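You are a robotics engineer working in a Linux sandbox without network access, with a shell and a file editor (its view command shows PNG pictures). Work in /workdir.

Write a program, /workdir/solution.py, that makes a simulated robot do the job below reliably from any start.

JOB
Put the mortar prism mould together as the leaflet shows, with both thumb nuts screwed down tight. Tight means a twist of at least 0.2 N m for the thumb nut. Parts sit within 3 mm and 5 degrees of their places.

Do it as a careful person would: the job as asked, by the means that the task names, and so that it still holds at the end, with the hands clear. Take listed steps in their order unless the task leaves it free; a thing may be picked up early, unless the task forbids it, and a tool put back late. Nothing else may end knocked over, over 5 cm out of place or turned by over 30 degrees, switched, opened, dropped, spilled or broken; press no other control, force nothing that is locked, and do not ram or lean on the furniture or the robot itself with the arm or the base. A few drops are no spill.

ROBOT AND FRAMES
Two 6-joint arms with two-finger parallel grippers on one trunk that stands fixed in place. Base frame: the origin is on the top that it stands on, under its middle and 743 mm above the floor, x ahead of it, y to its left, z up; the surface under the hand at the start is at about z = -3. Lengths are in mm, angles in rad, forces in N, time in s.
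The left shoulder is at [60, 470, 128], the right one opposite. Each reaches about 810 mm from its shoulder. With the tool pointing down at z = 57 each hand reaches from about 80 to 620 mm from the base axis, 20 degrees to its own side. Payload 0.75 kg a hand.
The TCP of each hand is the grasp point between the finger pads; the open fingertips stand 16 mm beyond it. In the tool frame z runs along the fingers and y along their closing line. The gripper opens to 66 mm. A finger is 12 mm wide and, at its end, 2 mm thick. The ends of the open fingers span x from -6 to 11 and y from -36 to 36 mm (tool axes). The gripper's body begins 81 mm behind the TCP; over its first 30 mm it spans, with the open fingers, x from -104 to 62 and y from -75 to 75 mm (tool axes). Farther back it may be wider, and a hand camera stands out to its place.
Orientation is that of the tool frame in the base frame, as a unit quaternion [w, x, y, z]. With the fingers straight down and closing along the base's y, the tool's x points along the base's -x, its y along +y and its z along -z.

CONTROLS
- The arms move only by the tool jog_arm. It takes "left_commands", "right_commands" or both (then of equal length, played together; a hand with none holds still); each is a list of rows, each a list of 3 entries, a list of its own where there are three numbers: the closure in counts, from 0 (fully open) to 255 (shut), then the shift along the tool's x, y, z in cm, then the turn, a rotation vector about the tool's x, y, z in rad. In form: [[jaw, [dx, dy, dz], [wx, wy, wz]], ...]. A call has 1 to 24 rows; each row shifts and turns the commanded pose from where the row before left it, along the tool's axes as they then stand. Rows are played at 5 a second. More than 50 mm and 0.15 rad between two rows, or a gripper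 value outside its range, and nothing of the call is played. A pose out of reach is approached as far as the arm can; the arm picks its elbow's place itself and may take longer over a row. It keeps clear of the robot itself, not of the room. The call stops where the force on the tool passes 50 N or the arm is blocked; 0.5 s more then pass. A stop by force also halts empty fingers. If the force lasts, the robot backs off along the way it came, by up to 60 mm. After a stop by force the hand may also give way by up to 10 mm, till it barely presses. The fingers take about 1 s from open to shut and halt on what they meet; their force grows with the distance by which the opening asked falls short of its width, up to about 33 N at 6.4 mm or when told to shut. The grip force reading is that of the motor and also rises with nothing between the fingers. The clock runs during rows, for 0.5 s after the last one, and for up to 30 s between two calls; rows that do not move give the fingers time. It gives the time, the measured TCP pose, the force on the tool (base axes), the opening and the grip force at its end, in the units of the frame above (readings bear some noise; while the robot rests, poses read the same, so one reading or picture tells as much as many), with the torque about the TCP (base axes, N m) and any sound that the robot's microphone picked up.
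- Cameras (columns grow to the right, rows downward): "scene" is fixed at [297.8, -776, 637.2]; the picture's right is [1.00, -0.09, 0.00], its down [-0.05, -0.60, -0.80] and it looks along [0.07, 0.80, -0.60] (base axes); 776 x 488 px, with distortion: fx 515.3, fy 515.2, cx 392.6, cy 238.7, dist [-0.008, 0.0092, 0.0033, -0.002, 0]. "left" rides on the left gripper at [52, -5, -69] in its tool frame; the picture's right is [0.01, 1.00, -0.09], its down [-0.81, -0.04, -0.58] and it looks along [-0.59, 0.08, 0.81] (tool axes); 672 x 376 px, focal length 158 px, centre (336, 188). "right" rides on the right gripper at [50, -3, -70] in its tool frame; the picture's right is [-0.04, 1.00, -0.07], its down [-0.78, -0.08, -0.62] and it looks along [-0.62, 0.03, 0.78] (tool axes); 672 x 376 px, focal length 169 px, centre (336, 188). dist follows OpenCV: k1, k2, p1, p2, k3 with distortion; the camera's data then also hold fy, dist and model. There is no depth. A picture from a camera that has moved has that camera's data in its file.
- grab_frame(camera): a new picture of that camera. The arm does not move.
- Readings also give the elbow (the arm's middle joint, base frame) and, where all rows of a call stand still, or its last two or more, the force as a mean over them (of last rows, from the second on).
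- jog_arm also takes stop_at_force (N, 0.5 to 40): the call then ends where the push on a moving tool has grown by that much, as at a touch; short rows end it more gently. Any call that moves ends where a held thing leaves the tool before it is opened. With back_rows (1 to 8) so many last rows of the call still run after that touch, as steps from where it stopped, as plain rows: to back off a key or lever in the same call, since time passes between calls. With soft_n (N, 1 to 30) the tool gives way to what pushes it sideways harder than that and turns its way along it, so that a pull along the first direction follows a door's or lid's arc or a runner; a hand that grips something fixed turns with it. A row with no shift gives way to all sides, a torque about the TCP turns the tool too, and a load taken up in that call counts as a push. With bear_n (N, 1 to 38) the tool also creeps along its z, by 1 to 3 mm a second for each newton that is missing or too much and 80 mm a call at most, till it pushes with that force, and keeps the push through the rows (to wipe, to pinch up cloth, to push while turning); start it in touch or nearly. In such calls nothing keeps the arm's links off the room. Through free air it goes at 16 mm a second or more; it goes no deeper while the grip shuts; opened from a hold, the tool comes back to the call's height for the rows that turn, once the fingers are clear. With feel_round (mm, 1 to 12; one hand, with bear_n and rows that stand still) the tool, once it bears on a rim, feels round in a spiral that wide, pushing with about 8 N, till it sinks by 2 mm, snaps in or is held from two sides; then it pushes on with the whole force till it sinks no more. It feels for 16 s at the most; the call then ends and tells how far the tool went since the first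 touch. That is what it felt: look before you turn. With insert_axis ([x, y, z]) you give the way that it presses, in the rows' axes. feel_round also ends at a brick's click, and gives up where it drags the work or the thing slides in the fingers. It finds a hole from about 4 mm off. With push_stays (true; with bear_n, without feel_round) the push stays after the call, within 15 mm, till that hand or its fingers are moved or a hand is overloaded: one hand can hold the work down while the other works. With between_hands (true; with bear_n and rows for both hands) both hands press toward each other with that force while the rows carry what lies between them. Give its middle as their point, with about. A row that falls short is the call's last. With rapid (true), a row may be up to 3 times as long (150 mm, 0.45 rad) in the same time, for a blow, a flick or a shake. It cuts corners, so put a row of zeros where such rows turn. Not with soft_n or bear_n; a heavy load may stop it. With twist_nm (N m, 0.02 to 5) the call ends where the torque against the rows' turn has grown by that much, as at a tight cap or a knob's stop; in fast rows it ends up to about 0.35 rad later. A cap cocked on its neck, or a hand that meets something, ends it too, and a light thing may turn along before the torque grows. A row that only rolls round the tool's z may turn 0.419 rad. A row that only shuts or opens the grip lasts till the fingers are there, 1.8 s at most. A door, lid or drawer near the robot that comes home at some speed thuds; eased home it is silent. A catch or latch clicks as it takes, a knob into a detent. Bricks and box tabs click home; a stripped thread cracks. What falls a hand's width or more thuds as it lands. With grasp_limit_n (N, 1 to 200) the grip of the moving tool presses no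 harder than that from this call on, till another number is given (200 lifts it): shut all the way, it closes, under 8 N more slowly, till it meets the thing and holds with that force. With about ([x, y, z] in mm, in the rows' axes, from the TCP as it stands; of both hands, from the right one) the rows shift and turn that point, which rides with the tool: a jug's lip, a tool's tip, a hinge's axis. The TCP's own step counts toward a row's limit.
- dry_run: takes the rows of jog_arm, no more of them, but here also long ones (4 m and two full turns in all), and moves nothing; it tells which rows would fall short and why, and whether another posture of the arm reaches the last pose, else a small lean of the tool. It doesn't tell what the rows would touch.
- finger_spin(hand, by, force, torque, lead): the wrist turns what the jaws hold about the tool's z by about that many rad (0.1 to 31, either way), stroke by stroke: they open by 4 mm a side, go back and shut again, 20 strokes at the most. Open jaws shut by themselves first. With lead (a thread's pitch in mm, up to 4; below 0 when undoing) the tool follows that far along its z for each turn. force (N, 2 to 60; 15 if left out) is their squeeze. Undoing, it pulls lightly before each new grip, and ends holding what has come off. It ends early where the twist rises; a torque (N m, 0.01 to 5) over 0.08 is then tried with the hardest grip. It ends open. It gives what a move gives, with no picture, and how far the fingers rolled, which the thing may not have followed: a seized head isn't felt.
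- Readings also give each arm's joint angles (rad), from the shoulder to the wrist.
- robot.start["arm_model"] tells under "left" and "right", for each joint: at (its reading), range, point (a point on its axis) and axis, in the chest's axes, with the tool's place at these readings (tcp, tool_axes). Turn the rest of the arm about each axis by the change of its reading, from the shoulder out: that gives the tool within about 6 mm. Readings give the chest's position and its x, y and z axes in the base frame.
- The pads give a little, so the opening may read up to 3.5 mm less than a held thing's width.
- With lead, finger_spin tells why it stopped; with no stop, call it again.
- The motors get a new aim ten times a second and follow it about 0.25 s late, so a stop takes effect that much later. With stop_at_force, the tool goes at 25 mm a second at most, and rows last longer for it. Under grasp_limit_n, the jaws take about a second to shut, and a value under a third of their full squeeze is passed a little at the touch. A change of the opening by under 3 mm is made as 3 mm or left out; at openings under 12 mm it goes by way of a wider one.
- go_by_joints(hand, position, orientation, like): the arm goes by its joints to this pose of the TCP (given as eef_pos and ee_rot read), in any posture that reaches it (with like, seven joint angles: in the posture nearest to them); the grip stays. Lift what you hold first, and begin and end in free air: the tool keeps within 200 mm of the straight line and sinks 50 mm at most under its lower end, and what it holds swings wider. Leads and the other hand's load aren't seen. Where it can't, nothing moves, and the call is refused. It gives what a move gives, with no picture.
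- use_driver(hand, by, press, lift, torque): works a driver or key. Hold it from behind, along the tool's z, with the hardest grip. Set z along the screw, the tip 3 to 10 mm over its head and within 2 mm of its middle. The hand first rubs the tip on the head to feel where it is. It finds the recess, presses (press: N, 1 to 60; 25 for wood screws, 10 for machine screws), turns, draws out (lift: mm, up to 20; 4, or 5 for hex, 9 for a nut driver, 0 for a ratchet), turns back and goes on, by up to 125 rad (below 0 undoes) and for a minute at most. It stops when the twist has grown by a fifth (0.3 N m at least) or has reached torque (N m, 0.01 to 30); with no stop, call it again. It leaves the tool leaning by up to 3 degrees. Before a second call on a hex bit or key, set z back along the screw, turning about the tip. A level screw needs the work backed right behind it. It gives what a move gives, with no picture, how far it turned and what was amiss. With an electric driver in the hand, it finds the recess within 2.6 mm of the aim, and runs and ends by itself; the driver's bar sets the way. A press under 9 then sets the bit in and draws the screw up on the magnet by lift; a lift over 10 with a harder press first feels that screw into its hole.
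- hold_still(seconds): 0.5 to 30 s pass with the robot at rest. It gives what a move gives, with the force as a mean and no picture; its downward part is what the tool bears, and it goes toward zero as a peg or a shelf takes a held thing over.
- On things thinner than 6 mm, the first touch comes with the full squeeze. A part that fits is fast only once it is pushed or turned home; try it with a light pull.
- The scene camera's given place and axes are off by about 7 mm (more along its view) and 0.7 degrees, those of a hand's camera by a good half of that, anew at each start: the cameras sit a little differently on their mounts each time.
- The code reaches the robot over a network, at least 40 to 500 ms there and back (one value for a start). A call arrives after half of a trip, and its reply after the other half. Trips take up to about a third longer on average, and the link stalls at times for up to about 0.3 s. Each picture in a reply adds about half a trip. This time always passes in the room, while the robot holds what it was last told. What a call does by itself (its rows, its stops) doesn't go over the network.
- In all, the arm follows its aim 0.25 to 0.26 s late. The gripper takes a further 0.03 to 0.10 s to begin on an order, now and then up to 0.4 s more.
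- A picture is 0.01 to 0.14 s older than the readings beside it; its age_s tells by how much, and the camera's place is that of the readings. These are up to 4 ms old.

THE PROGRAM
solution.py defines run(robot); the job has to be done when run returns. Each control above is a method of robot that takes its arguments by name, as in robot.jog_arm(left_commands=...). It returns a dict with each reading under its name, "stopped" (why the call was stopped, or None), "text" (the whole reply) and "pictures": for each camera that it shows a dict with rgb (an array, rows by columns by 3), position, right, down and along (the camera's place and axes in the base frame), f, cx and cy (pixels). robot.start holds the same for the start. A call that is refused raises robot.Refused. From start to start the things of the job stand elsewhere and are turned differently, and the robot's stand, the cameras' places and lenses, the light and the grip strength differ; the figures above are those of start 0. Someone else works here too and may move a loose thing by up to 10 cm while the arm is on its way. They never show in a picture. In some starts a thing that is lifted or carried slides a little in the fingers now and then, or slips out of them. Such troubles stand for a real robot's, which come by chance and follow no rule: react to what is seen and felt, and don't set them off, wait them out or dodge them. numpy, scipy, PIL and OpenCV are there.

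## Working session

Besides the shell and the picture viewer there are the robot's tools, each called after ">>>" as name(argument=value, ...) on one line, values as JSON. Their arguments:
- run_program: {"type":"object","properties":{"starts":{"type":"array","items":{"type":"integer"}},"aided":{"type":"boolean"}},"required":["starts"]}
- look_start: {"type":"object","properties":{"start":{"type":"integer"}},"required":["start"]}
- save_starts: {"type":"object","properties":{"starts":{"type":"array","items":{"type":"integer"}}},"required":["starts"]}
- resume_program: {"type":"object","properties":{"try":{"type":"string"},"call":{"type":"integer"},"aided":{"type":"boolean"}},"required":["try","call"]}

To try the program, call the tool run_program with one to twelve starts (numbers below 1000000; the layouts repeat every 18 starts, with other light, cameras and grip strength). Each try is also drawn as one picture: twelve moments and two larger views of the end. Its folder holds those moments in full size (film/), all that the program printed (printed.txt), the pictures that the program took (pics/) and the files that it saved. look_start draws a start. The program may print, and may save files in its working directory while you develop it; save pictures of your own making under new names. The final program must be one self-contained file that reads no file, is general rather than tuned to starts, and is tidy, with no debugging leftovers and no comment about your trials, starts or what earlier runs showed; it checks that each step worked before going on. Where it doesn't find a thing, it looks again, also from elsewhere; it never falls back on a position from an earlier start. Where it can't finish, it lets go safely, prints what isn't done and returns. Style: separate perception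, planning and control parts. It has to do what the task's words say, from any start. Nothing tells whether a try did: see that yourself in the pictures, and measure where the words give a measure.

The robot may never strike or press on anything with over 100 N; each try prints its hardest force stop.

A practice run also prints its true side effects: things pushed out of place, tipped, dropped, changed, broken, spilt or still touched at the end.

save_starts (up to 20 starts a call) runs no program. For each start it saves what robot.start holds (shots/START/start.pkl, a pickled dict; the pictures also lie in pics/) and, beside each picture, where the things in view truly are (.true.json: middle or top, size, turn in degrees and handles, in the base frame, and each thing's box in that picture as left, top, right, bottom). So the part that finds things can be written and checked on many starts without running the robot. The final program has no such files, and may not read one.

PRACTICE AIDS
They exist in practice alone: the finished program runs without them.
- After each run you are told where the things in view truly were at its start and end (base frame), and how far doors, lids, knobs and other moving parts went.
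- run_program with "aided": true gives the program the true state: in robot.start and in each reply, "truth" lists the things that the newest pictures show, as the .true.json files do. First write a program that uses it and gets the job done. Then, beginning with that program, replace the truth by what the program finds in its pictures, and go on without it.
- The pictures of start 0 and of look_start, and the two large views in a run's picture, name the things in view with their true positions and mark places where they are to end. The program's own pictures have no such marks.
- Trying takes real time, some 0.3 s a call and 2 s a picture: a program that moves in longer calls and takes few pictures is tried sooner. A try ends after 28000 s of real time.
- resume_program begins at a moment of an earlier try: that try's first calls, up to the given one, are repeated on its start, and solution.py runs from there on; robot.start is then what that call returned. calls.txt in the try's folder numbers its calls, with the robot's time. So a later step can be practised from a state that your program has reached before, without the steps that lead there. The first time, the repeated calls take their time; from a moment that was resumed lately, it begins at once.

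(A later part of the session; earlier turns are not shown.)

```bash
cd /workdir; ls dev dev/src; wc -l dev/src/*.py dev/*.py; cat dev/build.sh
```

```text
dev:
aided.py
an2.py
an3.py
an4.py
an5.py
an6.py
build.sh
data.py
devhooks.py
dims.py
edit.py
err.py
exp1.py
exp2.py
exp3.py
explib.py
fing.py
fing2.py
fit0.py
fit_005_start18.pkl
fit_005_start7.pkl
fit_005_start9.pkl
gam.py
jl.py
jl2.py
layouts.py
lib.py
montage.py
mv.py
nut0.py
nut1.py
plan0.py
plot.py
rect.py
src
surv0.py
vis0.py

dev/src:
00_head.py
10_shapes.py
20_model.py
30_view.py
35_search.py
40_scene.py
50_plan.py
60_control.py
70_job.py
    98 dev/src/00_head.py
   201 dev/src/10_shapes.py
   180 dev/src/20_model.py
   265 dev/src/30_view.py
    74 dev/src/35_search.py
   173 dev/src/40_scene.py
   214 dev/src/50_plan.py
   183 dev/src/60_control.py
   114 dev/src/70_job.py
    86 dev/aided.py
    13 dev/an2.py
     8 dev/an3.py
    10 dev/an4.py
    15 dev/an5.py
     9 dev/an6.py
     7 dev/data.py
    33 dev/devhooks.py
    30 dev/dims.py
     2 dev/edit.py
    37 dev/err.py
    19 dev/exp1.py
    11 dev/exp2.py
     6 dev/exp3.py
    77 dev/explib.py
    16 dev/fing.py
    39 dev/fing2.py
    37 dev/fit0.py
    20 dev/gam.py
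    16 dev/jl.py
    13 dev/jl2.py
    12 dev/layouts.py
    16 dev/lib.py
    16 dev/montage.py
     7 dev/mv.py
    37 dev/nut0.py
    10 dev/nut1.py
    28 dev/plan0.py
    12 dev/plot.py
    17 dev/rect.py
    21 dev/surv0.py
   138 dev/vis0.py
  2320 total
#!/bin/bash
# usage: build.sh [extra files...]
cd /workdir/dev; cat src/*.py "$@" > ../solution.py; python3 -m py_compile ../solution.py
```

```bash
cd /workdir/dev; cat src/00_head.py src/10_shapes.py src/20_model.py
```

```text
"""Assemble the mortar prism mould: two end plates, two thumb nuts, four dividers.

The file has five parts: geometry and models, perception, planning, control, and the job.
Lengths are in mm and angles in rad; poses are 4 x 4 matrices in the robot's base frame.
"""
import itertools
import math
from collections import namedtuple
from functools import cached_property

import cv2
import numpy as np
from scipy.spatial.transform import Rotation

DEG = math.pi / 180
UP = np.array([0.0, 0.0, 1.0])


class Trouble(Exception):
    """A step did not work as it should."""


# ======================================================================================
# Geometry and models
# ======================================================================================

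def pose(rotation=np.eye(3), position=(0, 0, 0)):
    matrix = np.eye(4)
    matrix[:3, :3] = rotation
    matrix[:3, 3] = position
    return matrix


def shift(x=0.0, y=0.0, z=0.0):
    return pose(position=(x, y, z))


def turn(x=0.0, y=0.0, z=0.0):
    """The pose of a rotation vector."""
    return pose(cv2.Rodrigues(np.array([x, y, z], float))[0])


def down(yaw=0.0):
    """A tool that points straight down."""
    return turn(z=yaw) @ turn(y=math.pi)


def twist(six):
    """The pose of a shift and a rotation vector."""
    return pose(cv2.Rodrigues(np.array(six[3:], float))[0], six[:3])


def inverse(matrix):
    return np.linalg.inv(matrix)


def carry(matrix, points):
    return np.asarray(points, float) @ matrix[:3, :3].T + matrix[:3, 3]


def rotation_vector(matrix):
    return Rotation.from_matrix(matrix[:3, :3]).as_rotvec()


def difference(goal, now):
    """Shift and rotation vector, in base axes, that lead from one pose to another."""
    return np.r_[goal[:3, 3] - now[:3, 3], rotation_vector(goal[:3, :3] @ now[:3, :3].T)]


def between(start, end, share):
    step = difference(end, start) * share
    return pose(turn(*step[3:])[:3, :3] @ start[:3, :3], start[:3, 3] + step[:3])


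def along(start, end):
    """The frame at the start of a line, with x along it and z as upright as can be."""
    x = unit(np.subtract(end, start))
    y = unit(np.cross(UP, x))
    return pose(np.column_stack([x, y, np.cross(x, y)]), start)


def norm(vector):
    return float(np.linalg.norm(vector))


def unit(vector):
    return np.asarray(vector, float) / max(norm(vector), 1e-9)


def heading(vector):
    return math.atan2(vector[1], vector[0])


def lean(matrix):
    """Angle between a pose's z axis and the vertical."""
    return math.acos(np.clip(matrix[2, 2], -1, 1))


class Shape:
    """A body made of boxes and upright cylinders, with sample points on its sharp edges."""

    def __init__(self, middle=(0, 0, 0), brass=False):
        self.middle = np.array(middle, float)
        self.brass = brass                   # known by its colour's outline, not by all its edges
        self.boxes = []                      # (low corner, high corner)
        self.cylinders = []                  # (x, y, radius, bottom, top)
        self.flanks = []                     # (radius, heights) on the outline of a round body
        self.ridges = []                     # (start, end) of the long edges by which it is found
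        self.samples = np.zeros((0, 7))      # point, direction of the edge, trust

    def line(self, start, end, count, trust=1.0):
        start, end = np.array(start, float), np.array(end, float)
        share = np.arange(1, count + 1)[:, None] / (count + 1)
        rest = np.tile(np.r_[unit(end - start), trust], (count, 1))
        self.samples = np.vstack([self.samples, np.c_[start + share * (end - start), rest]])

    def rectangle(self, x, y, z, counts, trust=1.0):
        for side in (-1, 1):
            self.line((-x, side * y, z), (x, side * y, z), counts[0], trust)
            self.line((side * x, -y, z), (side * x, y, z), counts[1], trust)

    def circle(self, x, y, z, radius, count, trust=1.0):
        angle = (np.arange(count) + 0.5) * 2 * math.pi / count
        cos, sin, one = np.cos(angle), np.sin(angle), np.ones(count)
        ring = np.c_[x + radius * cos, y + radius * sin, z * one, -sin, cos, 0 * one, trust * one]
        self.samples = np.vstack([self.samples, ring])

    def edges(self, eye):
        """The edge samples, with those of the outline that round bodies show to this eye."""
        rows = [self.samples]
        for radius, heights in self.flanks:
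            spread = math.acos(min(1.0, radius / max(norm(eye[:2]), 1e-6)))
            for angle in (heading(eye) - spread, heading(eye) + spread):
                x, y = radius * math.cos(angle), radius * math.sin(angle)
                rows.append([(x, y, z, 0, 0, 1, 1) for z in heights])
        return np.vstack(rows)

    def core(self):
        """Some points well inside the body."""
        corners = [itertools.product(*zip(np.add(low, 2.5), np.subtract(high, 2.5))) for low, high in self.boxes[:2]]
        axes = [[(x, y, bottom + 2), (x, y, top - 2)] for x, y, _, bottom, top in self.cylinders]
        points = np.array(list(itertools.chain(*corners, *axes)))
        return np.vstack([points, (points[:8] + points[:8].mean(0)) / 2])

    def hides(self, points, eye, margin):
        """Which points the body, grown by the margin, hides from the eye."""
        ray = eye - points
        ray[np.abs(ray) < 1e-9] = 1e-9
        hidden = np.zeros(len(points), bool)
        for low, high in self.boxes:
            a, b = (np.subtract(low, margin) - points) / ray, (np.add(high, margin) - points) / ray
            hidden |= np.minimum(a, b).max(1).clip(0) < np.maximum(a, b).min(1).clip(None, 1)
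        for x, y, radius, bottom, top in self.cylinders:
            offset = points[:, :2] - (x, y)
            square = (ray[:, :2] ** 2).sum(1)
            middle = -(offset * ray[:, :2]).sum(1) / square
            half = np.sqrt((middle ** 2 - ((offset ** 2).sum(1) - (radius + margin) ** 2) / square).clip(0))
            a, b = (bottom - margin - points[:, 2]) / ray[:, 2], (top + margin - points[:, 2]) / ray[:, 2]
            hidden |= (np.maximum(middle - half, np.minimum(a, b)).clip(0)
                       < np.minimum(middle + half, np.maximum(a, b)).clip(None, 1))
        return hidden

    def distance(self, points):
        """Distance of each point from the body, below zero inside it."""
        excesses = [np.maximum(low - points, points - high) for low, high in self.boxes]
        for x, y, radius, bottom, top in self.cylinders:
            excesses.append(np.c_[np.hypot(points[:, 0] - x, points[:, 1] - y) - radius,
                                  np.maximum(bottom - points[:, 2], points[:, 2] - top)])
        return np.min([np.linalg.norm(e.clip(0), axis=1) + e.max(1).clip(None, 0) for e in excesses], 0)


# The kit's proportions, for walls 40 high. Its true scale is measured.
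WALL_HEIGHT = 40.0
BASE_X, BASE_Y, BASE_THICKNESS = 140.0, 95.0, 14.0
STUD_X, STUD_TOP, PIN_Y = 111.9, 18.3, 24.1
WALL_INNER, GROOVE_FLOOR, WALL_OUTER, WALL_Y = -31.05, -27.65, -20.1, 86.0
FOOT_END, FOOT_Y, FOOT_TOP = 13.8, 33.0, 5.0
GROOVES = (-75.3, -25.1, 25.1, 75.3)
DIVIDER_X, DIVIDER_Y = 82.5, 4.8
NUT_TOP, HEAD_BOTTOM, FLANGE_TOP = 51.5, 37.5, 4.0
HEAD_RADIUS, SHAFT_RADIUS, FLANGE_RADIUS = 13.5, 6.9, 10.2
LEAFLET_X, LEAFLET_LENGTH, LEAFLET_SLOPE = 210.0, 327.0, 54 * DEG


def base_shape():
    """Origin: the middle of the top face; x runs from stud to stud."""
    shape = Shape()
    shape.boxes.append(((-BASE_X, -BASE_Y, -BASE_THICKNESS), (BASE_X, BASE_Y, 0)))
    shape.ridges = [((-BASE_X, BASE_Y, 0), (BASE_X, BASE_Y, 0)), ((BASE_X, -BASE_Y, 0), (BASE_X, BASE_Y, 0))]
    shape.rectangle(BASE_X, BASE_Y, 0, (60, 40))
    shape.rectangle(BASE_X, BASE_Y, -BASE_THICKNESS, (30, 20), 0.1)
    for x in (-STUD_X, STUD_X):
        shape.cylinders.append((x, 0, 3, 0, STUD_TOP))
        shape.circle(x, 0, STUD_TOP, 3, 12)
        for y in (-PIN_Y, PIN_Y):
            shape.circle(x, y, 8, 1.5, 6)
    return shape


def plate_shape():
    """Origin: the lower end of the stud hole; x points from the wall to the foot."""
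    shape = Shape((WALL_OUTER, 0, WALL_HEIGHT / 2))
    shape.boxes += [((GROOVE_FLOOR, -WALL_Y, 0), (WALL_OUTER, WALL_Y, WALL_HEIGHT)),
                    ((GROOVE_FLOOR, -FOOT_Y, 0), (FOOT_END, FOOT_Y, FOOT_TOP))]
    shape.ridges = [((x, -WALL_Y, z), (x, WALL_Y, z)) for x in (WALL_OUTER, WALL_INNER) for z in (WALL_HEIGHT, 0)]
    marks = [-WALL_Y] + [y + side * 6.7 for y in GROOVES for side in (-1, 1)] + [WALL_Y]
    for start, end in zip(marks[::2], marks[1::2]):
        shape.boxes.append(((WALL_INNER, start, 0), (WALL_OUTER, end, WALL_HEIGHT)))
        shape.line((WALL_INNER, start, WALL_HEIGHT), (WALL_INNER, end, WALL_HEIGHT), int(end - start) // 3)
        shape.line((WALL_INNER, start, 0), (WALL_INNER, end, 0), int(end - start) // 8, 0.1)
    for y in GROOVES:
        shape.line((GROOVE_FLOOR, y - 6.7, WALL_HEIGHT), (GROOVE_FLOOR, y + 6.7, WALL_HEIGHT), 3)
        for side in (-1, 1):
            shape.line((WALL_INNER, y + side * 6.7, WALL_HEIGHT), (GROOVE_FLOOR, y + side * 6.7, WALL_HEIGHT), 2)
            shape.line((WALL_INNER, y + side * 5.4, 0), (WALL_INNER, y + side * 5.4, 35), 4, 0.5)
    for side in (-1, 1):
        shape.line((WALL_INNER, side * WALL_Y, WALL_HEIGHT), (WALL_OUTER, side * WALL_Y, WALL_HEIGHT), 4)
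        for x in (WALL_INNER, WALL_OUTER):
            shape.line((x, side * WALL_Y, 0), (x, side * WALL_Y, WALL_HEIGHT), 6, 0.5)
        shape.line((WALL_OUTER, side * FOOT_Y, 0), (WALL_OUTER, side * WALL_Y, 0), 6, 0.1)
        shape.line((WALL_OUTER, side * FOOT_Y, FOOT_TOP), (FOOT_END, side * FOOT_Y, FOOT_TOP), 10)
        shape.circle(0, side * PIN_Y, FOOT_TOP, 3.4, 12)
    shape.circle(0, 0, FOOT_TOP, 4.5, 14)
    shape.line((WALL_OUTER, -WALL_Y, WALL_HEIGHT), (WALL_OUTER, WALL_Y, WALL_HEIGHT), 44)
    shape.line((WALL_OUTER, -FOOT_Y, FOOT_TOP), (WALL_OUTER, FOOT_Y, FOOT_TOP), 10, 0.5)
    shape.line((FOOT_END, -FOOT_Y, FOOT_TOP), (FOOT_END, FOOT_Y, FOOT_TOP), 18)
    return shape


def divider_shape():
    """Origin: the middle of the lower edge; x runs along it."""
    shape = Shape((0, 0, WALL_HEIGHT / 2))
    shape.boxes.append(((-DIVIDER_X, -DIVIDER_Y, 0), (DIVIDER_X, DIVIDER_Y, WALL_HEIGHT)))
    shape.ridges = [((-DIVIDER_X, DIVIDER_Y, WALL_HEIGHT), (DIVIDER_X, DIVIDER_Y, WALL_HEIGHT))]
    shape.rectangle(DIVIDER_X, DIVIDER_Y, WALL_HEIGHT, (40, 7))
    shape.rectangle(DIVIDER_X, DIVIDER_Y, 0, (10, 2), 0.1)
    for x, y in itertools.product((-DIVIDER_X, DIVIDER_X), (-DIVIDER_Y, DIVIDER_Y)):
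        shape.line((x, y, 0), (x, y, WALL_HEIGHT), 8, 0.5)
    return shape


def nut_shape():
    """Origin: the mouth of the bore; z points to the knurled head."""
    shape = Shape((0, 0, NUT_TOP / 2), brass=True)
    for radius, bottom, top, count in ((FLANGE_RADIUS, 0, FLANGE_TOP, 2),
                                       (SHAFT_RADIUS, FLANGE_TOP, HEAD_BOTTOM, 14),
                                       (HEAD_RADIUS, HEAD_BOTTOM, NUT_TOP, 6)):
        shape.cylinders.append((0, 0, radius, bottom, top))
        shape.flanks.append((radius, np.linspace(bottom, top, count + 2)[1:-1]))
        if radius > SHAFT_RADIUS:
            shape.circle(0, 0, bottom, radius, int(2.4 * radius))
            shape.circle(0, 0, top, radius, int(2.4 * radius))
    return shape


def leaflet_shape():
    """Origin: the middle of the lower edge; y runs up the sheet. The box includes its stand."""
    shape = Shape((0, LEAFLET_LENGTH / 2, 0))
    shape.boxes.append(((-LEAFLET_X, 0, -150), (LEAFLET_X, LEAFLET_LENGTH, 0)))
    shape.ridges = [((-LEAFLET_X, 0, 0), (LEAFLET_X, 0, 0))]
    shape.rectangle(LEAFLET_X, LEAFLET_LENGTH / 2, 0, (50, 40))
    shape.samples[:, :3] += shape.middle
    return shape


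def block_shape(low, high):
    shape = Shape(np.add(low, high) / 2)
    shape.boxes.append((low, high))
    return shape


def post_shape(radius, height):
    shape = Shape((0, 0, height / 2))
    shape.cylinders.append((0, 0, radius, 0, height))
    return shape


def finger_corners(opening, side):
    """A finger's outline as its camera sees it: knee, tip (three corners) and heel, in the tool frame."""
    corners = np.array([(19.67, 23.34, -35), (9.7, 1.67, 14.5), (9.7, 0, 14.5), (0.1, -0.1, 14.25), (-24.06, 6.63, -52)])
    return (corners + (0, opening / 2, 0)) * (1, side, 1)


def fingers_shape(opening):
    shape = Shape()
    for side in (-1, 1):
        knee, outer, front, back, heel = finger_corners(opening, side)
        shape.line(knee, outer, 25)
        shape.line(front, back, 6)
        shape.line(back, heel, 25)
    return shape


BASE, PLATE, DIVIDER, NUT, LEAFLET = "base", "end plate", "divider", "thumb nut", "leaflet"
SHAPES = {BASE: base_shape(), PLATE: plate_shape(), DIVIDER: divider_shape(), NUT: nut_shape(), LEAFLET: leaflet_shape()}
GRIP_WIDTH = {PLATE: WALL_OUTER - WALL_INNER, DIVIDER: 2 * DIVIDER_Y, NUT: 2 * HEAD_RADIUS}
WEIGHT = {PLATE: 6.3, DIVIDER: 5.0, NUT: 1.0}


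class Unknown:
    """Numbers that are fitted to the pictures, with what is expected of them beforehand."""

    def __init__(self, spread, expected=0.0):
        self.spread = np.array(spread, float, ndmin=1)
        self.expected = np.zeros(len(self.spread)) + expected
        self.value = self.expected.copy()


def pose_spread(across, height, tilt, yaw):
    return np.array([across, across, height, tilt, tilt, yaw])


MOVING_JOINTS = [0, 1, 3, 4, 5, 6]


def joint_distance(start, end):
    """About how far the arm's parts go between two postures."""
    return norm((end - start) * (550, 450, 350, 250, 250, 290))


class ArmModel:
    """One arm's kinematics, with the errors that lie between its readings and the truth.

    The joints are waist, shoulder, elbow, forearm roll, wrist pitch and wrist roll. Both arms
    count them the same way round, from the arm stretched straight up.
    """

    def __init__(self, start, side):
        data = start["arm_model"][side]
        points = np.array(data["point"]) + start["chest position"]
        self.side = side
        self.shoulder, elbow, wrist = points[[1, 3, 5]]
        tool = pose(Rotation.from_matrix(np.transpose(data["tool_axes"])).as_matrix(), start[side + "_eef_pos"])
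        self.lengths = (norm(elbow - self.shoulder), norm(wrist - elbow), norm(tool[:3, 3] - wrist))
        mirror = np.sign(data["axis"][0][2])
        ahead, _, above = carry(turn(z=-mirror * data["at"][0]), elbow - self.shoulder)
        self.signs = np.array([mirror, 1, 1, mirror, 1, mirror])
        self.zero = (math.atan2(ahead, above) - data["at"][1]) * np.array([0, 1, -1, 0, 0, 0])
        self.limits = np.take(data["range"], MOVING_JOINTS, 0) + self.zero[:, None]
        self.given_mount = inverse(tool) @ camera_pose(start["pictures"][side])
        self.mount_error = Unknown([4, 4, 9, 0.4 * DEG, 0.4 * DEG, 0.4 * DEG])
        self.joint_error = Unknown(np.array([1.5, 1.5, 1.5, 3, 3, 4]) * DEG)
        self.sag = Unknown([0.01, 0.01, 0.01])
        self.stand_error = Unknown([1.5, 1.5, 1.5, 0.2 * DEG, 0.2 * DEG, 0.01 * DEG])
        self.drift = None
        self.forget_drift()

    def forget_drift(self):
        """The drift is the error left at one place and load; it is fitted anew at each."""
        self.drift = Unknown(pose_spread(1.2, 1.5, 0.35 * DEG, 0.35 * DEG))

    def unknowns(self):
        return [self.mount_error, self.joint_error, self.sag, self.stand_error]

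    def mount(self):
        return self.given_mount @ twist(self.mount_error.value)

    def chain(self, joints):
        """The tool's pose as the robot reckons it, and each joint's axis and place."""
        rotation, place, axes, places = np.eye(3), self.shoulder, [], []
        upper, fore, hand = self.lengths
        for angle, axis, length in zip(joints, (2, 1, 1, 2, 1, 2), (0, upper, fore, 0, hand, 0)):
            cos, sin = math.cos(angle), math.sin(angle)
            axes.append(rotation[:, axis])
            places.append(place)
            rotation = rotation @ (((cos, -sin, 0), (sin, cos, 0), (0, 0, 1)) if axis == 2
                                   else ((cos, 0, sin), (0, 1, 0), (-sin, 0, cos)))
            place = place + length * rotation[:, 2]
        return pose(rotation, place), np.array(axes), np.array(places)

    def reckoned(self, joints):
        return self.chain(joints)[0]

    def jacobian(self, joints, point):
        _, axes, places = self.chain(joints)
        return np.vstack([np.cross(axes, point - places).T, axes.T])

    def solve(self, tool):
        """The joints for a reckoned pose; beyond reach, those of the stretched arm."""
        upper, fore, hand = self.lengths
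        x, y, z = tool[:3, 3] - hand * tool[:3, 2] - self.shoulder
        elbow = math.acos(max(-1, min(1, (x * x + y * y + z * z - upper ** 2 - fore ** 2) / (2 * upper * fore))))
        shoulder = math.atan2(math.hypot(x, y), z) - math.atan2(fore * math.sin(elbow), upper + fore * math.cos(elbow))
        waist = math.atan2(y, x)
        rest = (turn(z=waist) @ turn(y=shoulder + elbow)).T @ tool
        return np.array([waist, shoulder, elbow, math.atan2(rest[1, 2], rest[0, 2]),
                         math.atan2(math.hypot(rest[0, 2], rest[1, 2]), rest[2, 2]),
                         math.atan2(rest[2, 1], -rest[2, 0])])

    def read(self, reading):
        """The joints in a reply: the encoders' coarse steps, refined by the tool's position."""
        joints = np.take(reading[self.side + "_joint angles"], MOVING_JOINTS) * self.signs + self.zero
        place = self.reckoned(joints)[:3, 3]
        effect = self.jacobian(joints, place)[:3]
        miss = reading[self.side + "_eef_pos"] - place
        return joints + effect.T @ np.linalg.solve(effect @ effect.T + 120 ** 2 * np.eye(3), miss)

    def bend(self, joints):
        """How far the true joints lie from their readings."""
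        _, axes, places = self.chain(joints)
        levers = np.cross(places[5] - places[[1, 2, 4]], -UP) / self.lengths[0]
        bend = self.joint_error.value.copy()
        bend[[1, 2, 4]] += self.sag.value * (levers * axes[[1, 2, 4]]).sum(1)
        return bend

    def tool(self, joints, drift=None):
        """Where the tool truly is at these readings."""
        return (twist(self.stand_error.value) @ self.reckoned(joints + self.bend(joints))
                @ twist((drift or self.drift).value))

    def joints_for(self, tool):
        """The readings at which the tool truly has this pose."""
        true = self.solve(inverse(twist(self.stand_error.value)) @ tool @ inverse(twist(self.drift.value)))
        return true - self.bend(true - self.joint_error.value)

    def leeway(self, joints):
        """How far a posture is from the joints' stops, a stretched elbow and a straight wrist."""
        return min((joints - self.limits[:, 0]).min(), (self.limits[:, 1] - joints).min(),
                   joints[2] - 0.25, joints[4] - 0.3)


class Part:
    """A thing of the kit. Its pose counts from its parent: the bench, the base, or a hand that holds it."""

    def __init__(self, name, scale, parent, local, spread, shape=None):
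        self.name, self.scale, self.shape = name, scale, shape or SHAPES[name]
        self.parent = self.pivot = self.anchor = self.error = None
        self.fitted = False                  # whether it has its final place in the mould
        self.place(parent, local, spread)

    def place(self, parent, local, spread):
        """The spread counts along the parent's axes, and about the part's middle or the TCP that holds it."""
        self.parent, self.error = parent, Unknown(spread)
        self.pivot = np.eye(4) if self.held else shift(*carry(local, self.size * self.shape.middle))
        self.anchor = inverse(self.pivot) @ local

    @property
    def size(self):
        return self.scale.value[0]

    @property
    def held(self):
        return isinstance(self.parent, ArmModel)

    def local(self):
        return self.pivot @ twist(self.error.value) @ self.anchor

    def pose(self):
        """In the base frame, or in the tool frame while it is held."""
        return self.local() if self.held else self.parent.pose() @ self.local()

    def matrix(self):
        """Like pose, for points of the unscaled shape."""
        return self.pose() * (self.size, self.size, self.size, 1)

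    def middle(self):
        return carry(self.matrix(), self.shape.middle)

    def outline(self):
        return carry(self.matrix(), self.shape.samples[::3, :3])

    def distance(self, points):
        return self.size * self.shape.distance(carry(inverse(self.matrix()), points))

    def unknowns(self):
        return [self.error, self.scale] + ([] if self.held else self.parent.unknowns())


class Bench:
    def __init__(self):
        self.height = Unknown(6.0, -3.0)

    def pose(self):
        return shift(z=self.height.value[0])

    def unknowns(self):
        return [self.height]
```

```bash
cd /workdir/dev; cat src/30_view.py src/35_search.py
```

```text
# ======================================================================================
# Perception
# ======================================================================================

GAMMA = 2.2
AROUND = np.array([(0, 0, 0), (25, 0, 0), (-25, 0, 0), (0, 25, 0), (0, -25, 0)])


def camera_pose(picture):
    axes = np.column_stack([picture["right"], picture["down"], picture["along"]])
    return pose(Rotation.from_matrix(axes).as_matrix(), picture["position"])


def edge_field(image, floor, blur):
    """Per pixel, how clearly an edge runs there (0 to 1), as a vector at twice its normal's angle."""
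    gx, gy = cv2.Sobel(image, -1, 1, 0) / 8, cv2.Sobel(image, -1, 0, 1) / 8
    xx, yy, xy = (gx * gx).sum(2), (gy * gy).sum(2), (gx * gy).sum(2)
    return cv2.GaussianBlur(np.dstack([xx - yy, 2 * xy]) / (xx + yy + floor)[..., None], (0, 0), blur)


def fall_field(image, floor, blur):
    """Per pixel, how clearly the value falls there (0 to 1), as a vector down the slope."""
    fall = -np.dstack([cv2.Sobel(image, -1, 1, 0), cv2.Sobel(image, -1, 0, 1)]) / 8
    square = (fall ** 2).sum(2, keepdims=True)
    return cv2.GaussianBlur(fall * np.sqrt(square) / (square + floor), (0, 0), blur)


def normals_of(directions):
    return directions[..., ::-1] * (1, -1) / (np.linalg.norm(directions, axis=-1, keepdims=True) + 1e-12)


def doubled(normals):
    return np.stack([normals[..., 0] ** 2 - normals[..., 1] ** 2, 2 * normals.prod(-1)], -1)


class View:
    """A picture of a hand camera, with the arm's readings at that time."""

    def __init__(self, model, picture, opening):
        self.model, self.rgb, self.opening = model, picture["rgb"], opening
        self.focal, self.centre = picture["f"], np.array([picture["cx"], picture["cy"]]) - 0.5
        self.joints = model.solve(camera_pose(picture) @ inverse(model.given_mount))
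        self.drift = model.drift
        self.wobble = Unknown(pose_spread(0.25, 0.25, 0.1 * DEG, 0.1 * DEG))
        self.light = cv2.GaussianBlur((self.rgb.astype(np.float32) / 255) ** GAMMA, (0, 0), 0.6)
        logs = np.log(cv2.GaussianBlur(self.rgb.astype(np.float32), (0, 0), 0.6) + 15)
        self.brass = logs[..., 1] - logs[..., 2]     # highest on the nuts, whatever the shading
        self.warmth = logs[..., 0] - logs[..., 2]    # lowest on steel and paper
        self.clear = self.mask_fingers()

    def mask_fingers(self):
        """Mark the pixels that show the room rather than the hand."""
        height, width = self.rgb.shape[:2]
        hand = np.zeros((height, width), np.uint8)
        for side in (-1, 1):
            corners = self.project(carry(self.frames()[1], finger_corners(self.opening, side)))
            knee, heel = corners[0], corners[-1]
            outline = np.vstack([corners, heel + (0, height), (knee[0] + side * width, 2 * height),
                                 knee + (side * width, -0.05 * width)])
            cv2.fillPoly(hand, [outline.round().astype(np.int32)], 1)
        hand[[0, -1]] = hand[:, [0, -1]] = 1
        return cv2.dilate(hand, np.ones((5, 5), np.uint8)) == 0

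    def unknowns(self):
        return self.model.unknowns() + [self.drift, self.wobble]

    def tool(self):
        return self.model.tool(self.joints, self.drift) @ twist(self.wobble.value)

    def frames(self):
        """The matrices that lead into the camera's frame: from the base frame, and from the tool frame."""
        mount = self.model.mount()
        return inverse(np.array([self.tool() @ mount, mount]))

    def project(self, points):
        return points[..., :2] / np.maximum(points[..., 2:], 1) * self.focal + self.centre

    def lookup(self, image, pixels):
        index = np.clip(np.round(pixels), 0, (image.shape[1] - 1, image.shape[0] - 1)).astype(int)
        return image[index[..., 1], index[..., 0]]

    def pixels(self, points):
        return self.project(carry(self.frames()[0], points))

    def at_height(self, pixels, heights):
        """Where the rays through these pixels meet those heights."""
        camera = inverse(self.frames()[0])
        rays = np.insert((pixels - self.centre) / self.focal, 2, 1, -1) @ camera[:3, :3].T
        return camera[:3, 3] + rays * ((heights - camera[2, 3]) / np.minimum(rays[..., 2], -1e-3))[..., None]

    @cached_property
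    def edge_field(self):
        return edge_field(255 * self.light ** (1 / GAMMA), 40, 1.5) * self.clear[..., None]

    @cached_property
    def brass_field(self):
        return fall_field(self.brass, 1e-3, 1.5) * self.clear[..., None]

    @cached_property
    def segments(self):
        """The straight edges in the picture, as pairs of pixels."""
        images = cv2.cvtColor(self.rgb, cv2.COLOR_RGB2GRAY), (200 * self.warmth + 70).clip(0, 255).astype(np.uint8)
        found = [cv2.createLineSegmentDetector().detect(image)[0] for image in images]
        ends = np.vstack([np.zeros((0, 2, 2))] + [lines.reshape(-1, 2, 2) for lines in found if lines is not None])
        return ends[(np.linalg.norm(ends[:, 0] - ends[:, 1], axis=1) > 25) & self.lookup(self.clear, ends.mean(1))]

    def support(self, pixels, normals, brass=False):
        """How well the picture bears out edges with these normals at these pixels, from -1 to 1."""
        if brass:
            return (self.lookup(self.brass_field, pixels) * normals).sum(-1)
        return (self.lookup(self.edge_field, pixels) * doubled(normals)).sum(-1)

    def visible_edges(self, part, others=()):
        """The part's edge samples in sight: their points, pixels, normals in the picture and trust."""
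        frames = self.frames()
        matrix = frames[int(part.held)] @ part.matrix()
        eye = inverse(matrix)[:3, 3]
        samples = part.shape.edges(eye)
        seen = carry(matrix, samples[:, :3])
        pixels = self.project(seen)
        keep = self.lookup(self.clear, pixels) & (seen[:, 2] > 20) & ~part.shape.hides(samples[:, :3], eye, -0.03)
        for other in others:
            if other is not part and keep.any() and (not other.held or other.parent is self.model):
                back = inverse(frames[int(other.held)] @ other.matrix())
                keep[keep] = ~other.shape.hides(carry(back, 0.98 * seen[keep]), back[:3, 3], 1.0)
        normals = normals_of(self.project(carry(matrix, samples[keep, :3] + 0.1 * samples[keep, 3:6])) - pixels[keep])
        edges = samples[keep, :3], pixels[keep], normals, samples[keep, 6]
        if not part.shape.brass:
            return edges
        inside, outside = (part.shape.hides(carry(inverse(matrix), 3 * seen[keep] + step * normals @ np.eye(2, 3)), eye, 0)
                           for step in (-3, 3))
        normals[outside] *= -1
        return tuple(values[inside != outside] for values in edges)

    def find_edges(self, pixels, normals, reach, brass=False):
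        """Look for an edge along each normal; gives its offset and how clear it is (0 to 1)."""
        steps = np.arange(-reach - 1, reach + 1.01, 0.5)
        line = pixels[:, None] + steps[:, None] * normals[:, None]
        aside = 0.8 * normals[:, None, ::-1] * (1, -1)
        profile = sum(cv2.remap(self.brass if brass else self.light, (line + k * aside).astype(np.float32), None,
                                cv2.INTER_CUBIC, borderMode=cv2.BORDER_REPLICATE) for k in (-1, 0, 1)) / 3
        fall = profile[:, :-2] - profile[:, 2:]
        slope = fall.clip(0) if brass else np.linalg.norm(fall, axis=2)
        gain = 330 if brass else 255 / GAMMA * profile[:, 2:-2].mean(2).clip(0.004) ** (1 / GAMMA - 1)
        before, here, after, steps = slope[:, :-2], slope[:, 1:-1], slope[:, 2:], steps[2:-2]
        contrast = gain * here * ((here >= before) & (here > after) & self.lookup(self.clear, line[:, 2:-2]))
        best = (contrast / (contrast + 15) * np.exp(-0.5 * (steps / (0.6 * reach)) ** 2)).argmax(1)
        before, here, after, contrast = (a[np.arange(len(best)), best] for a in (before, here, after, contrast))
        peak = (0.25 * (before - after) / np.minimum(before - 2 * here + after, -1e-9)).clip(-0.3, 0.3)
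        return steps[best] + peak, contrast ** 2 / (contrast ** 2 + 100)


def agreement(views, part, others=(), within=0.8):
    """The share of a part's edges in sight that the pictures show where they should be."""
    found, count = 0.0, 10.0
    for view in views:
        _, pixels, normals, trust = view.visible_edges(part, others)
        if len(pixels):
            offsets, clearness = view.find_edges(pixels, normals, 2.5, part.shape.brass)
            found += (trust * clearness * (np.abs(offsets) < within * (1 + 0.5 * part.shape.brass))).sum()
            count += trust.sum()
    return found / count


def in_sight(view, part, others=()):
    """How much of a part's edges a picture can show."""
    return view.visible_edges(part, others)[3].sum()


def near(views, point):
    """The views that show this point from nearby, the nearest first."""
    showing = [view for view in views if view.lookup(view.clear, view.pixels(point + AROUND)).any()]
    ranked = sorted((norm(view.tool()[:3, 3] - point), index) for index, view in enumerate(showing))
    return [showing[index] for distance, index in ranked if distance < 430]


def slopes(function, unknowns, columns):
    """A function's value and its slopes by those of its unknowns that have columns, per unit of spread."""
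    value, used, rates = function(), [], []
    for unknown in dict.fromkeys(unknowns):
        for index, column in enumerate(columns.get(unknown, ())):
            kept = unknown.value[index]
            unknown.value[index] += 1e-3 * unknown.spread[index]
            rates.append((function() - value) / 1e-3)
            unknown.value[index] = kept
            used.append(column)
    return value, used, np.reshape(rates, (len(used),) + value.shape)


def fit(sightings, unknowns, others=(), reaches=(4, 3, 2, 2, 1.5)):
    """Adjust the unknowns till the parts' edges lie on those in the pictures.

    Sightings are pairs of a view and a part; the others may hide them. Each reach is one round
    of looking for edges that many pixels off. Gives the unknowns' covariance.
    """
    ends = np.cumsum([len(unknown.value) for unknown in unknowns])
    columns = {unknown: range(end - len(unknown.value), end) for unknown, end in zip(unknowns, ends)}
    for reach in reaches:
        cameras = {view: slopes(view.frames, view.unknowns(), columns) for view in {s[0] for s in sightings}}
        bodies = {part: slopes(part.matrix, part.unknowns(), columns) for part in {s[1] for s in sightings}}
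        blocks = []
        for view, part in sightings:
            points, pixels, normals, trust = view.visible_edges(part, others)
            if len(points) < 4:
                continue
            offsets, clearness = view.find_edges(pixels, normals, reach, part.shape.brass)
            (frames, view_columns, frame_rates), (body, part_columns, body_rates) = cameras[view], bodies[part]
            frame = frames[int(part.held)]
            seen = carry(frame @ body, points)
            pull = np.c_[normals, -(normals * seen[:, :2]).sum(1) / seen[:, 2]] * view.focal / seen[:, 2:]
            by_entry = (pull[:, :, None] * np.c_[points, np.ones(len(points))][:, None]).reshape(-1, 12)
            rates = np.concatenate([frame_rates[:, int(part.held)] @ body, frame @ body_rates])
            blocks.append((view_columns + part_columns, by_entry @ rates[:, :3].reshape(-1, 12).T,
                           offsets, trust * clearness / 0.5 ** 2, part.shape.brass))
        strain = np.concatenate([(u.value - u.expected) / u.spread for u in unknowns])
        step = np.zeros(ends[-1])
        for width in (0.8, 0.4, 0.3, 0.3):
            normal, right = np.eye(ends[-1]), -strain
            for used, rows, offsets, weights, brass in blocks:
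                weights = weights / (1 + ((offsets - rows @ step[used]) / (width * reach)) ** 2) ** 2
                weighted = rows.T * weights
                if brass:                    # colour bleeds, so an outline that is wider all round tells little
                    weighted -= np.outer(weighted.sum(1), weights) / (weights.sum() + 10)
                normal[np.ix_(used, used)] += weighted @ rows
                right[used] += weighted @ offsets
            step = np.linalg.solve(normal, right)
        for unknown in unknowns:
            unknown.value += step[columns[unknown]] * unknown.spread
    spread = np.concatenate([unknown.spread for unknown in unknowns])
    return inverse(normal) * np.outer(spread, spread)


def best_shift(view, part, others, radius):
    """The shift in pixels at which a part's edges best match the picture's."""
    _, pixels, normals, trust = view.visible_edges(part, others)
    shifts = np.array(list(itertools.product(np.arange(-radius, radius + 1, 2), repeat=2)))
    return shifts[(view.support(pixels + shifts[:, None], normals, part.shape.brass) @ trust).argmax()]


def best_of(unknowns, guesses, improve, judge):
    """Improve each guess at the first unknown and keep the outcome that is judged best; gives its mark."""
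    start, outcomes = [unknown.value.copy() for unknown in unknowns], []
    for guess in guesses:
        for unknown, value in zip(unknowns, [guess] + start[1:]):
            unknown.value = np.array(value, float)
        improve()
        outcomes.append((judge(), [unknown.value for unknown in unknowns]))
    mark, values = max(outcomes, key=lambda outcome: outcome[0])
    for unknown, value in zip(unknowns, values):
        unknown.value = value
    return mark


def fit_mount(model, pictures, opening):
    """Find the camera's place on the hand from its fingers, which stay sharp in a blend of pictures."""
    blend = dict(pictures[0], rgb=np.mean([picture["rgb"] for picture in pictures], 0))
    view = View(model, blend, opening)
    view.clear[3:-3, 3:-3] = True
    fingers = Part("fingers", Unknown(1, 1), model, np.eye(4), np.ones(6), fingers_shape(opening))
    best_of([model.mount_error], itertools.product((-5, 0, 5), (-5, 0, 5), (-20, -10, 0, 10, 20), [0], [0], [0]),
            lambda: fit([(view, fingers)], [model.mount_error], (), (14, 10, 8, 5, 3, 2)),
            lambda: agreement([view], fingers, within=0.4))
    return view, fingers



def straight_lines(views, end_heights, lengths, region):
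    """The pictures' straight edges as lines in the room, best first.

    Each gets that pair of heights for its ends which the other pictures bear out best.
    """
    lines = []
    for view in views:
        ends = view.at_height(view.segments[:, None], np.array(end_heights))
        middle = ends[:, len(end_heights) // 2]
        length = np.linalg.norm(middle[:, 0] - middle[:, 1], axis=1)
        ends = ends[(lengths[0] < length) & (length < lengths[1]) & region(middle.mean(1))]
        support = np.zeros(ends.shape[:2])
        for other in views:
            first, last = np.moveaxis(other.pixels(ends), 2, 0)
            support += other.support(np.linspace(first, last, 10)[1:-1], normals_of(last - first)).mean(0)
        lines += [(marks.max() * norm(np.subtract(*pairs[marks.argmax()])), pairs[marks.argmax()])
                  for marks, pairs in zip(support, ends)]
    return [line for _, line in sorted(lines, key=lambda entry: -entry[0])]


def poses_on_lines(shape, size, lines, rolls):
    """The poses that lay one of a shape's ridges on one of the lines, end on end, rolled about it."""
    on_lines = [along(*line[::way]) for line in lines for way in (1, -1)]
    on_ridges = [turn(x=way * roll) @ inverse(along(*size * np.array(ridge[::way])))
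                 for ridge in shape.ridges for way in (1, -1) for roll in rolls]
    return (np.reshape(on_lines, (-1, 1, 4, 4)) @ np.array(on_ridges)).reshape(-1, 4, 4)


def rough_marks(views, shape, size, poses):
    """For many poses at once, how well the pictures bear out a steel shape's edges."""
    samples = shape.samples[shape.samples[:, 6] > 0.3][::3]
    points, ahead = (size * (samples[:, :3] + step * samples[:, 3:6]) @ poses[:, :3, :3].transpose(0, 2, 1)
                     + poses[:, None, :3, 3] for step in (0, 1))
    marks = np.zeros(len(poses))
    for view in views:
        pixels = view.pixels(points)
        marks += view.support(pixels, normals_of(view.pixels(ahead) - pixels)).clip(0) @ samples[:, 6]
    return marks


def brass_spots(views, height, region, count):
    """The places at this height that are brassier than nearly all round them, best first."""
    grid = np.insert(np.mgrid[0:720:4.0, -660:660:4.0].transpose(1, 2, 0), 2, height, -1)
    ring = [(round(7 * math.cos(angle)), round(7 * math.sin(angle))) for angle in np.arange(8) * math.pi / 4]
    total, weight = np.zeros(grid.shape[:2]), np.full(grid.shape[:2], 0.5)
    for view in views:
        pixels = view.pixels(grid)
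        brass = cv2.blur(view.lookup(view.brass, pixels), (3, 3))
        around = np.sort([np.roll(brass, step, (0, 1)) for step in ring], 0)[-3]
        seen = view.lookup(view.clear, pixels) * (250 / np.linalg.norm(grid - view.tool()[:3, 3], axis=2).clip(200)) ** 3
        total += seen * (brass - around)
        weight += seen
    contrast = total / weight * region(grid)
    peaks = np.argwhere((contrast == cv2.dilate(contrast, np.ones((9, 9), np.uint8))) & (contrast > 0))
    return [grid[tuple(peak)] for peak in sorted(peaks, key=lambda peak: -contrast[tuple(peak)])[:count]]


def nut_marks(views, size, poses):
    """For many poses at once, how well the pictures bear out a nut's brass flanks and ends."""
    heights = np.array([2, 10, 17, 24, 31, 40, 44, 49])[:, None]
    radii = np.array([FLANGE_RADIUS] + [SHAFT_RADIUS] * 4 + [HEAD_RADIUS] * 3)[:, None]
    axis, mouth, marks = poses[:, None, :3, 2], poses[:, None, :3, 3], np.zeros(len(poses))
    for view in views:
        aside = np.cross(axis, mouth - inverse(view.frames()[0])[:3, 3])
        aside /= np.linalg.norm(aside, axis=2, keepdims=True)
        for offset, outward in ((heights * axis + radii * aside, aside), (heights * axis - radii * aside, -aside),
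                                (NUT_TOP * axis, axis), (0 * axis, -axis)):
            pixels = view.pixels(mouth + size * offset)
            normals = view.pixels(mouth + size * offset + outward) - pixels
            marks += view.support(pixels, normals / (np.linalg.norm(normals, axis=2, keepdims=True) + 1e-9), True).sum(1)
    return marks
```

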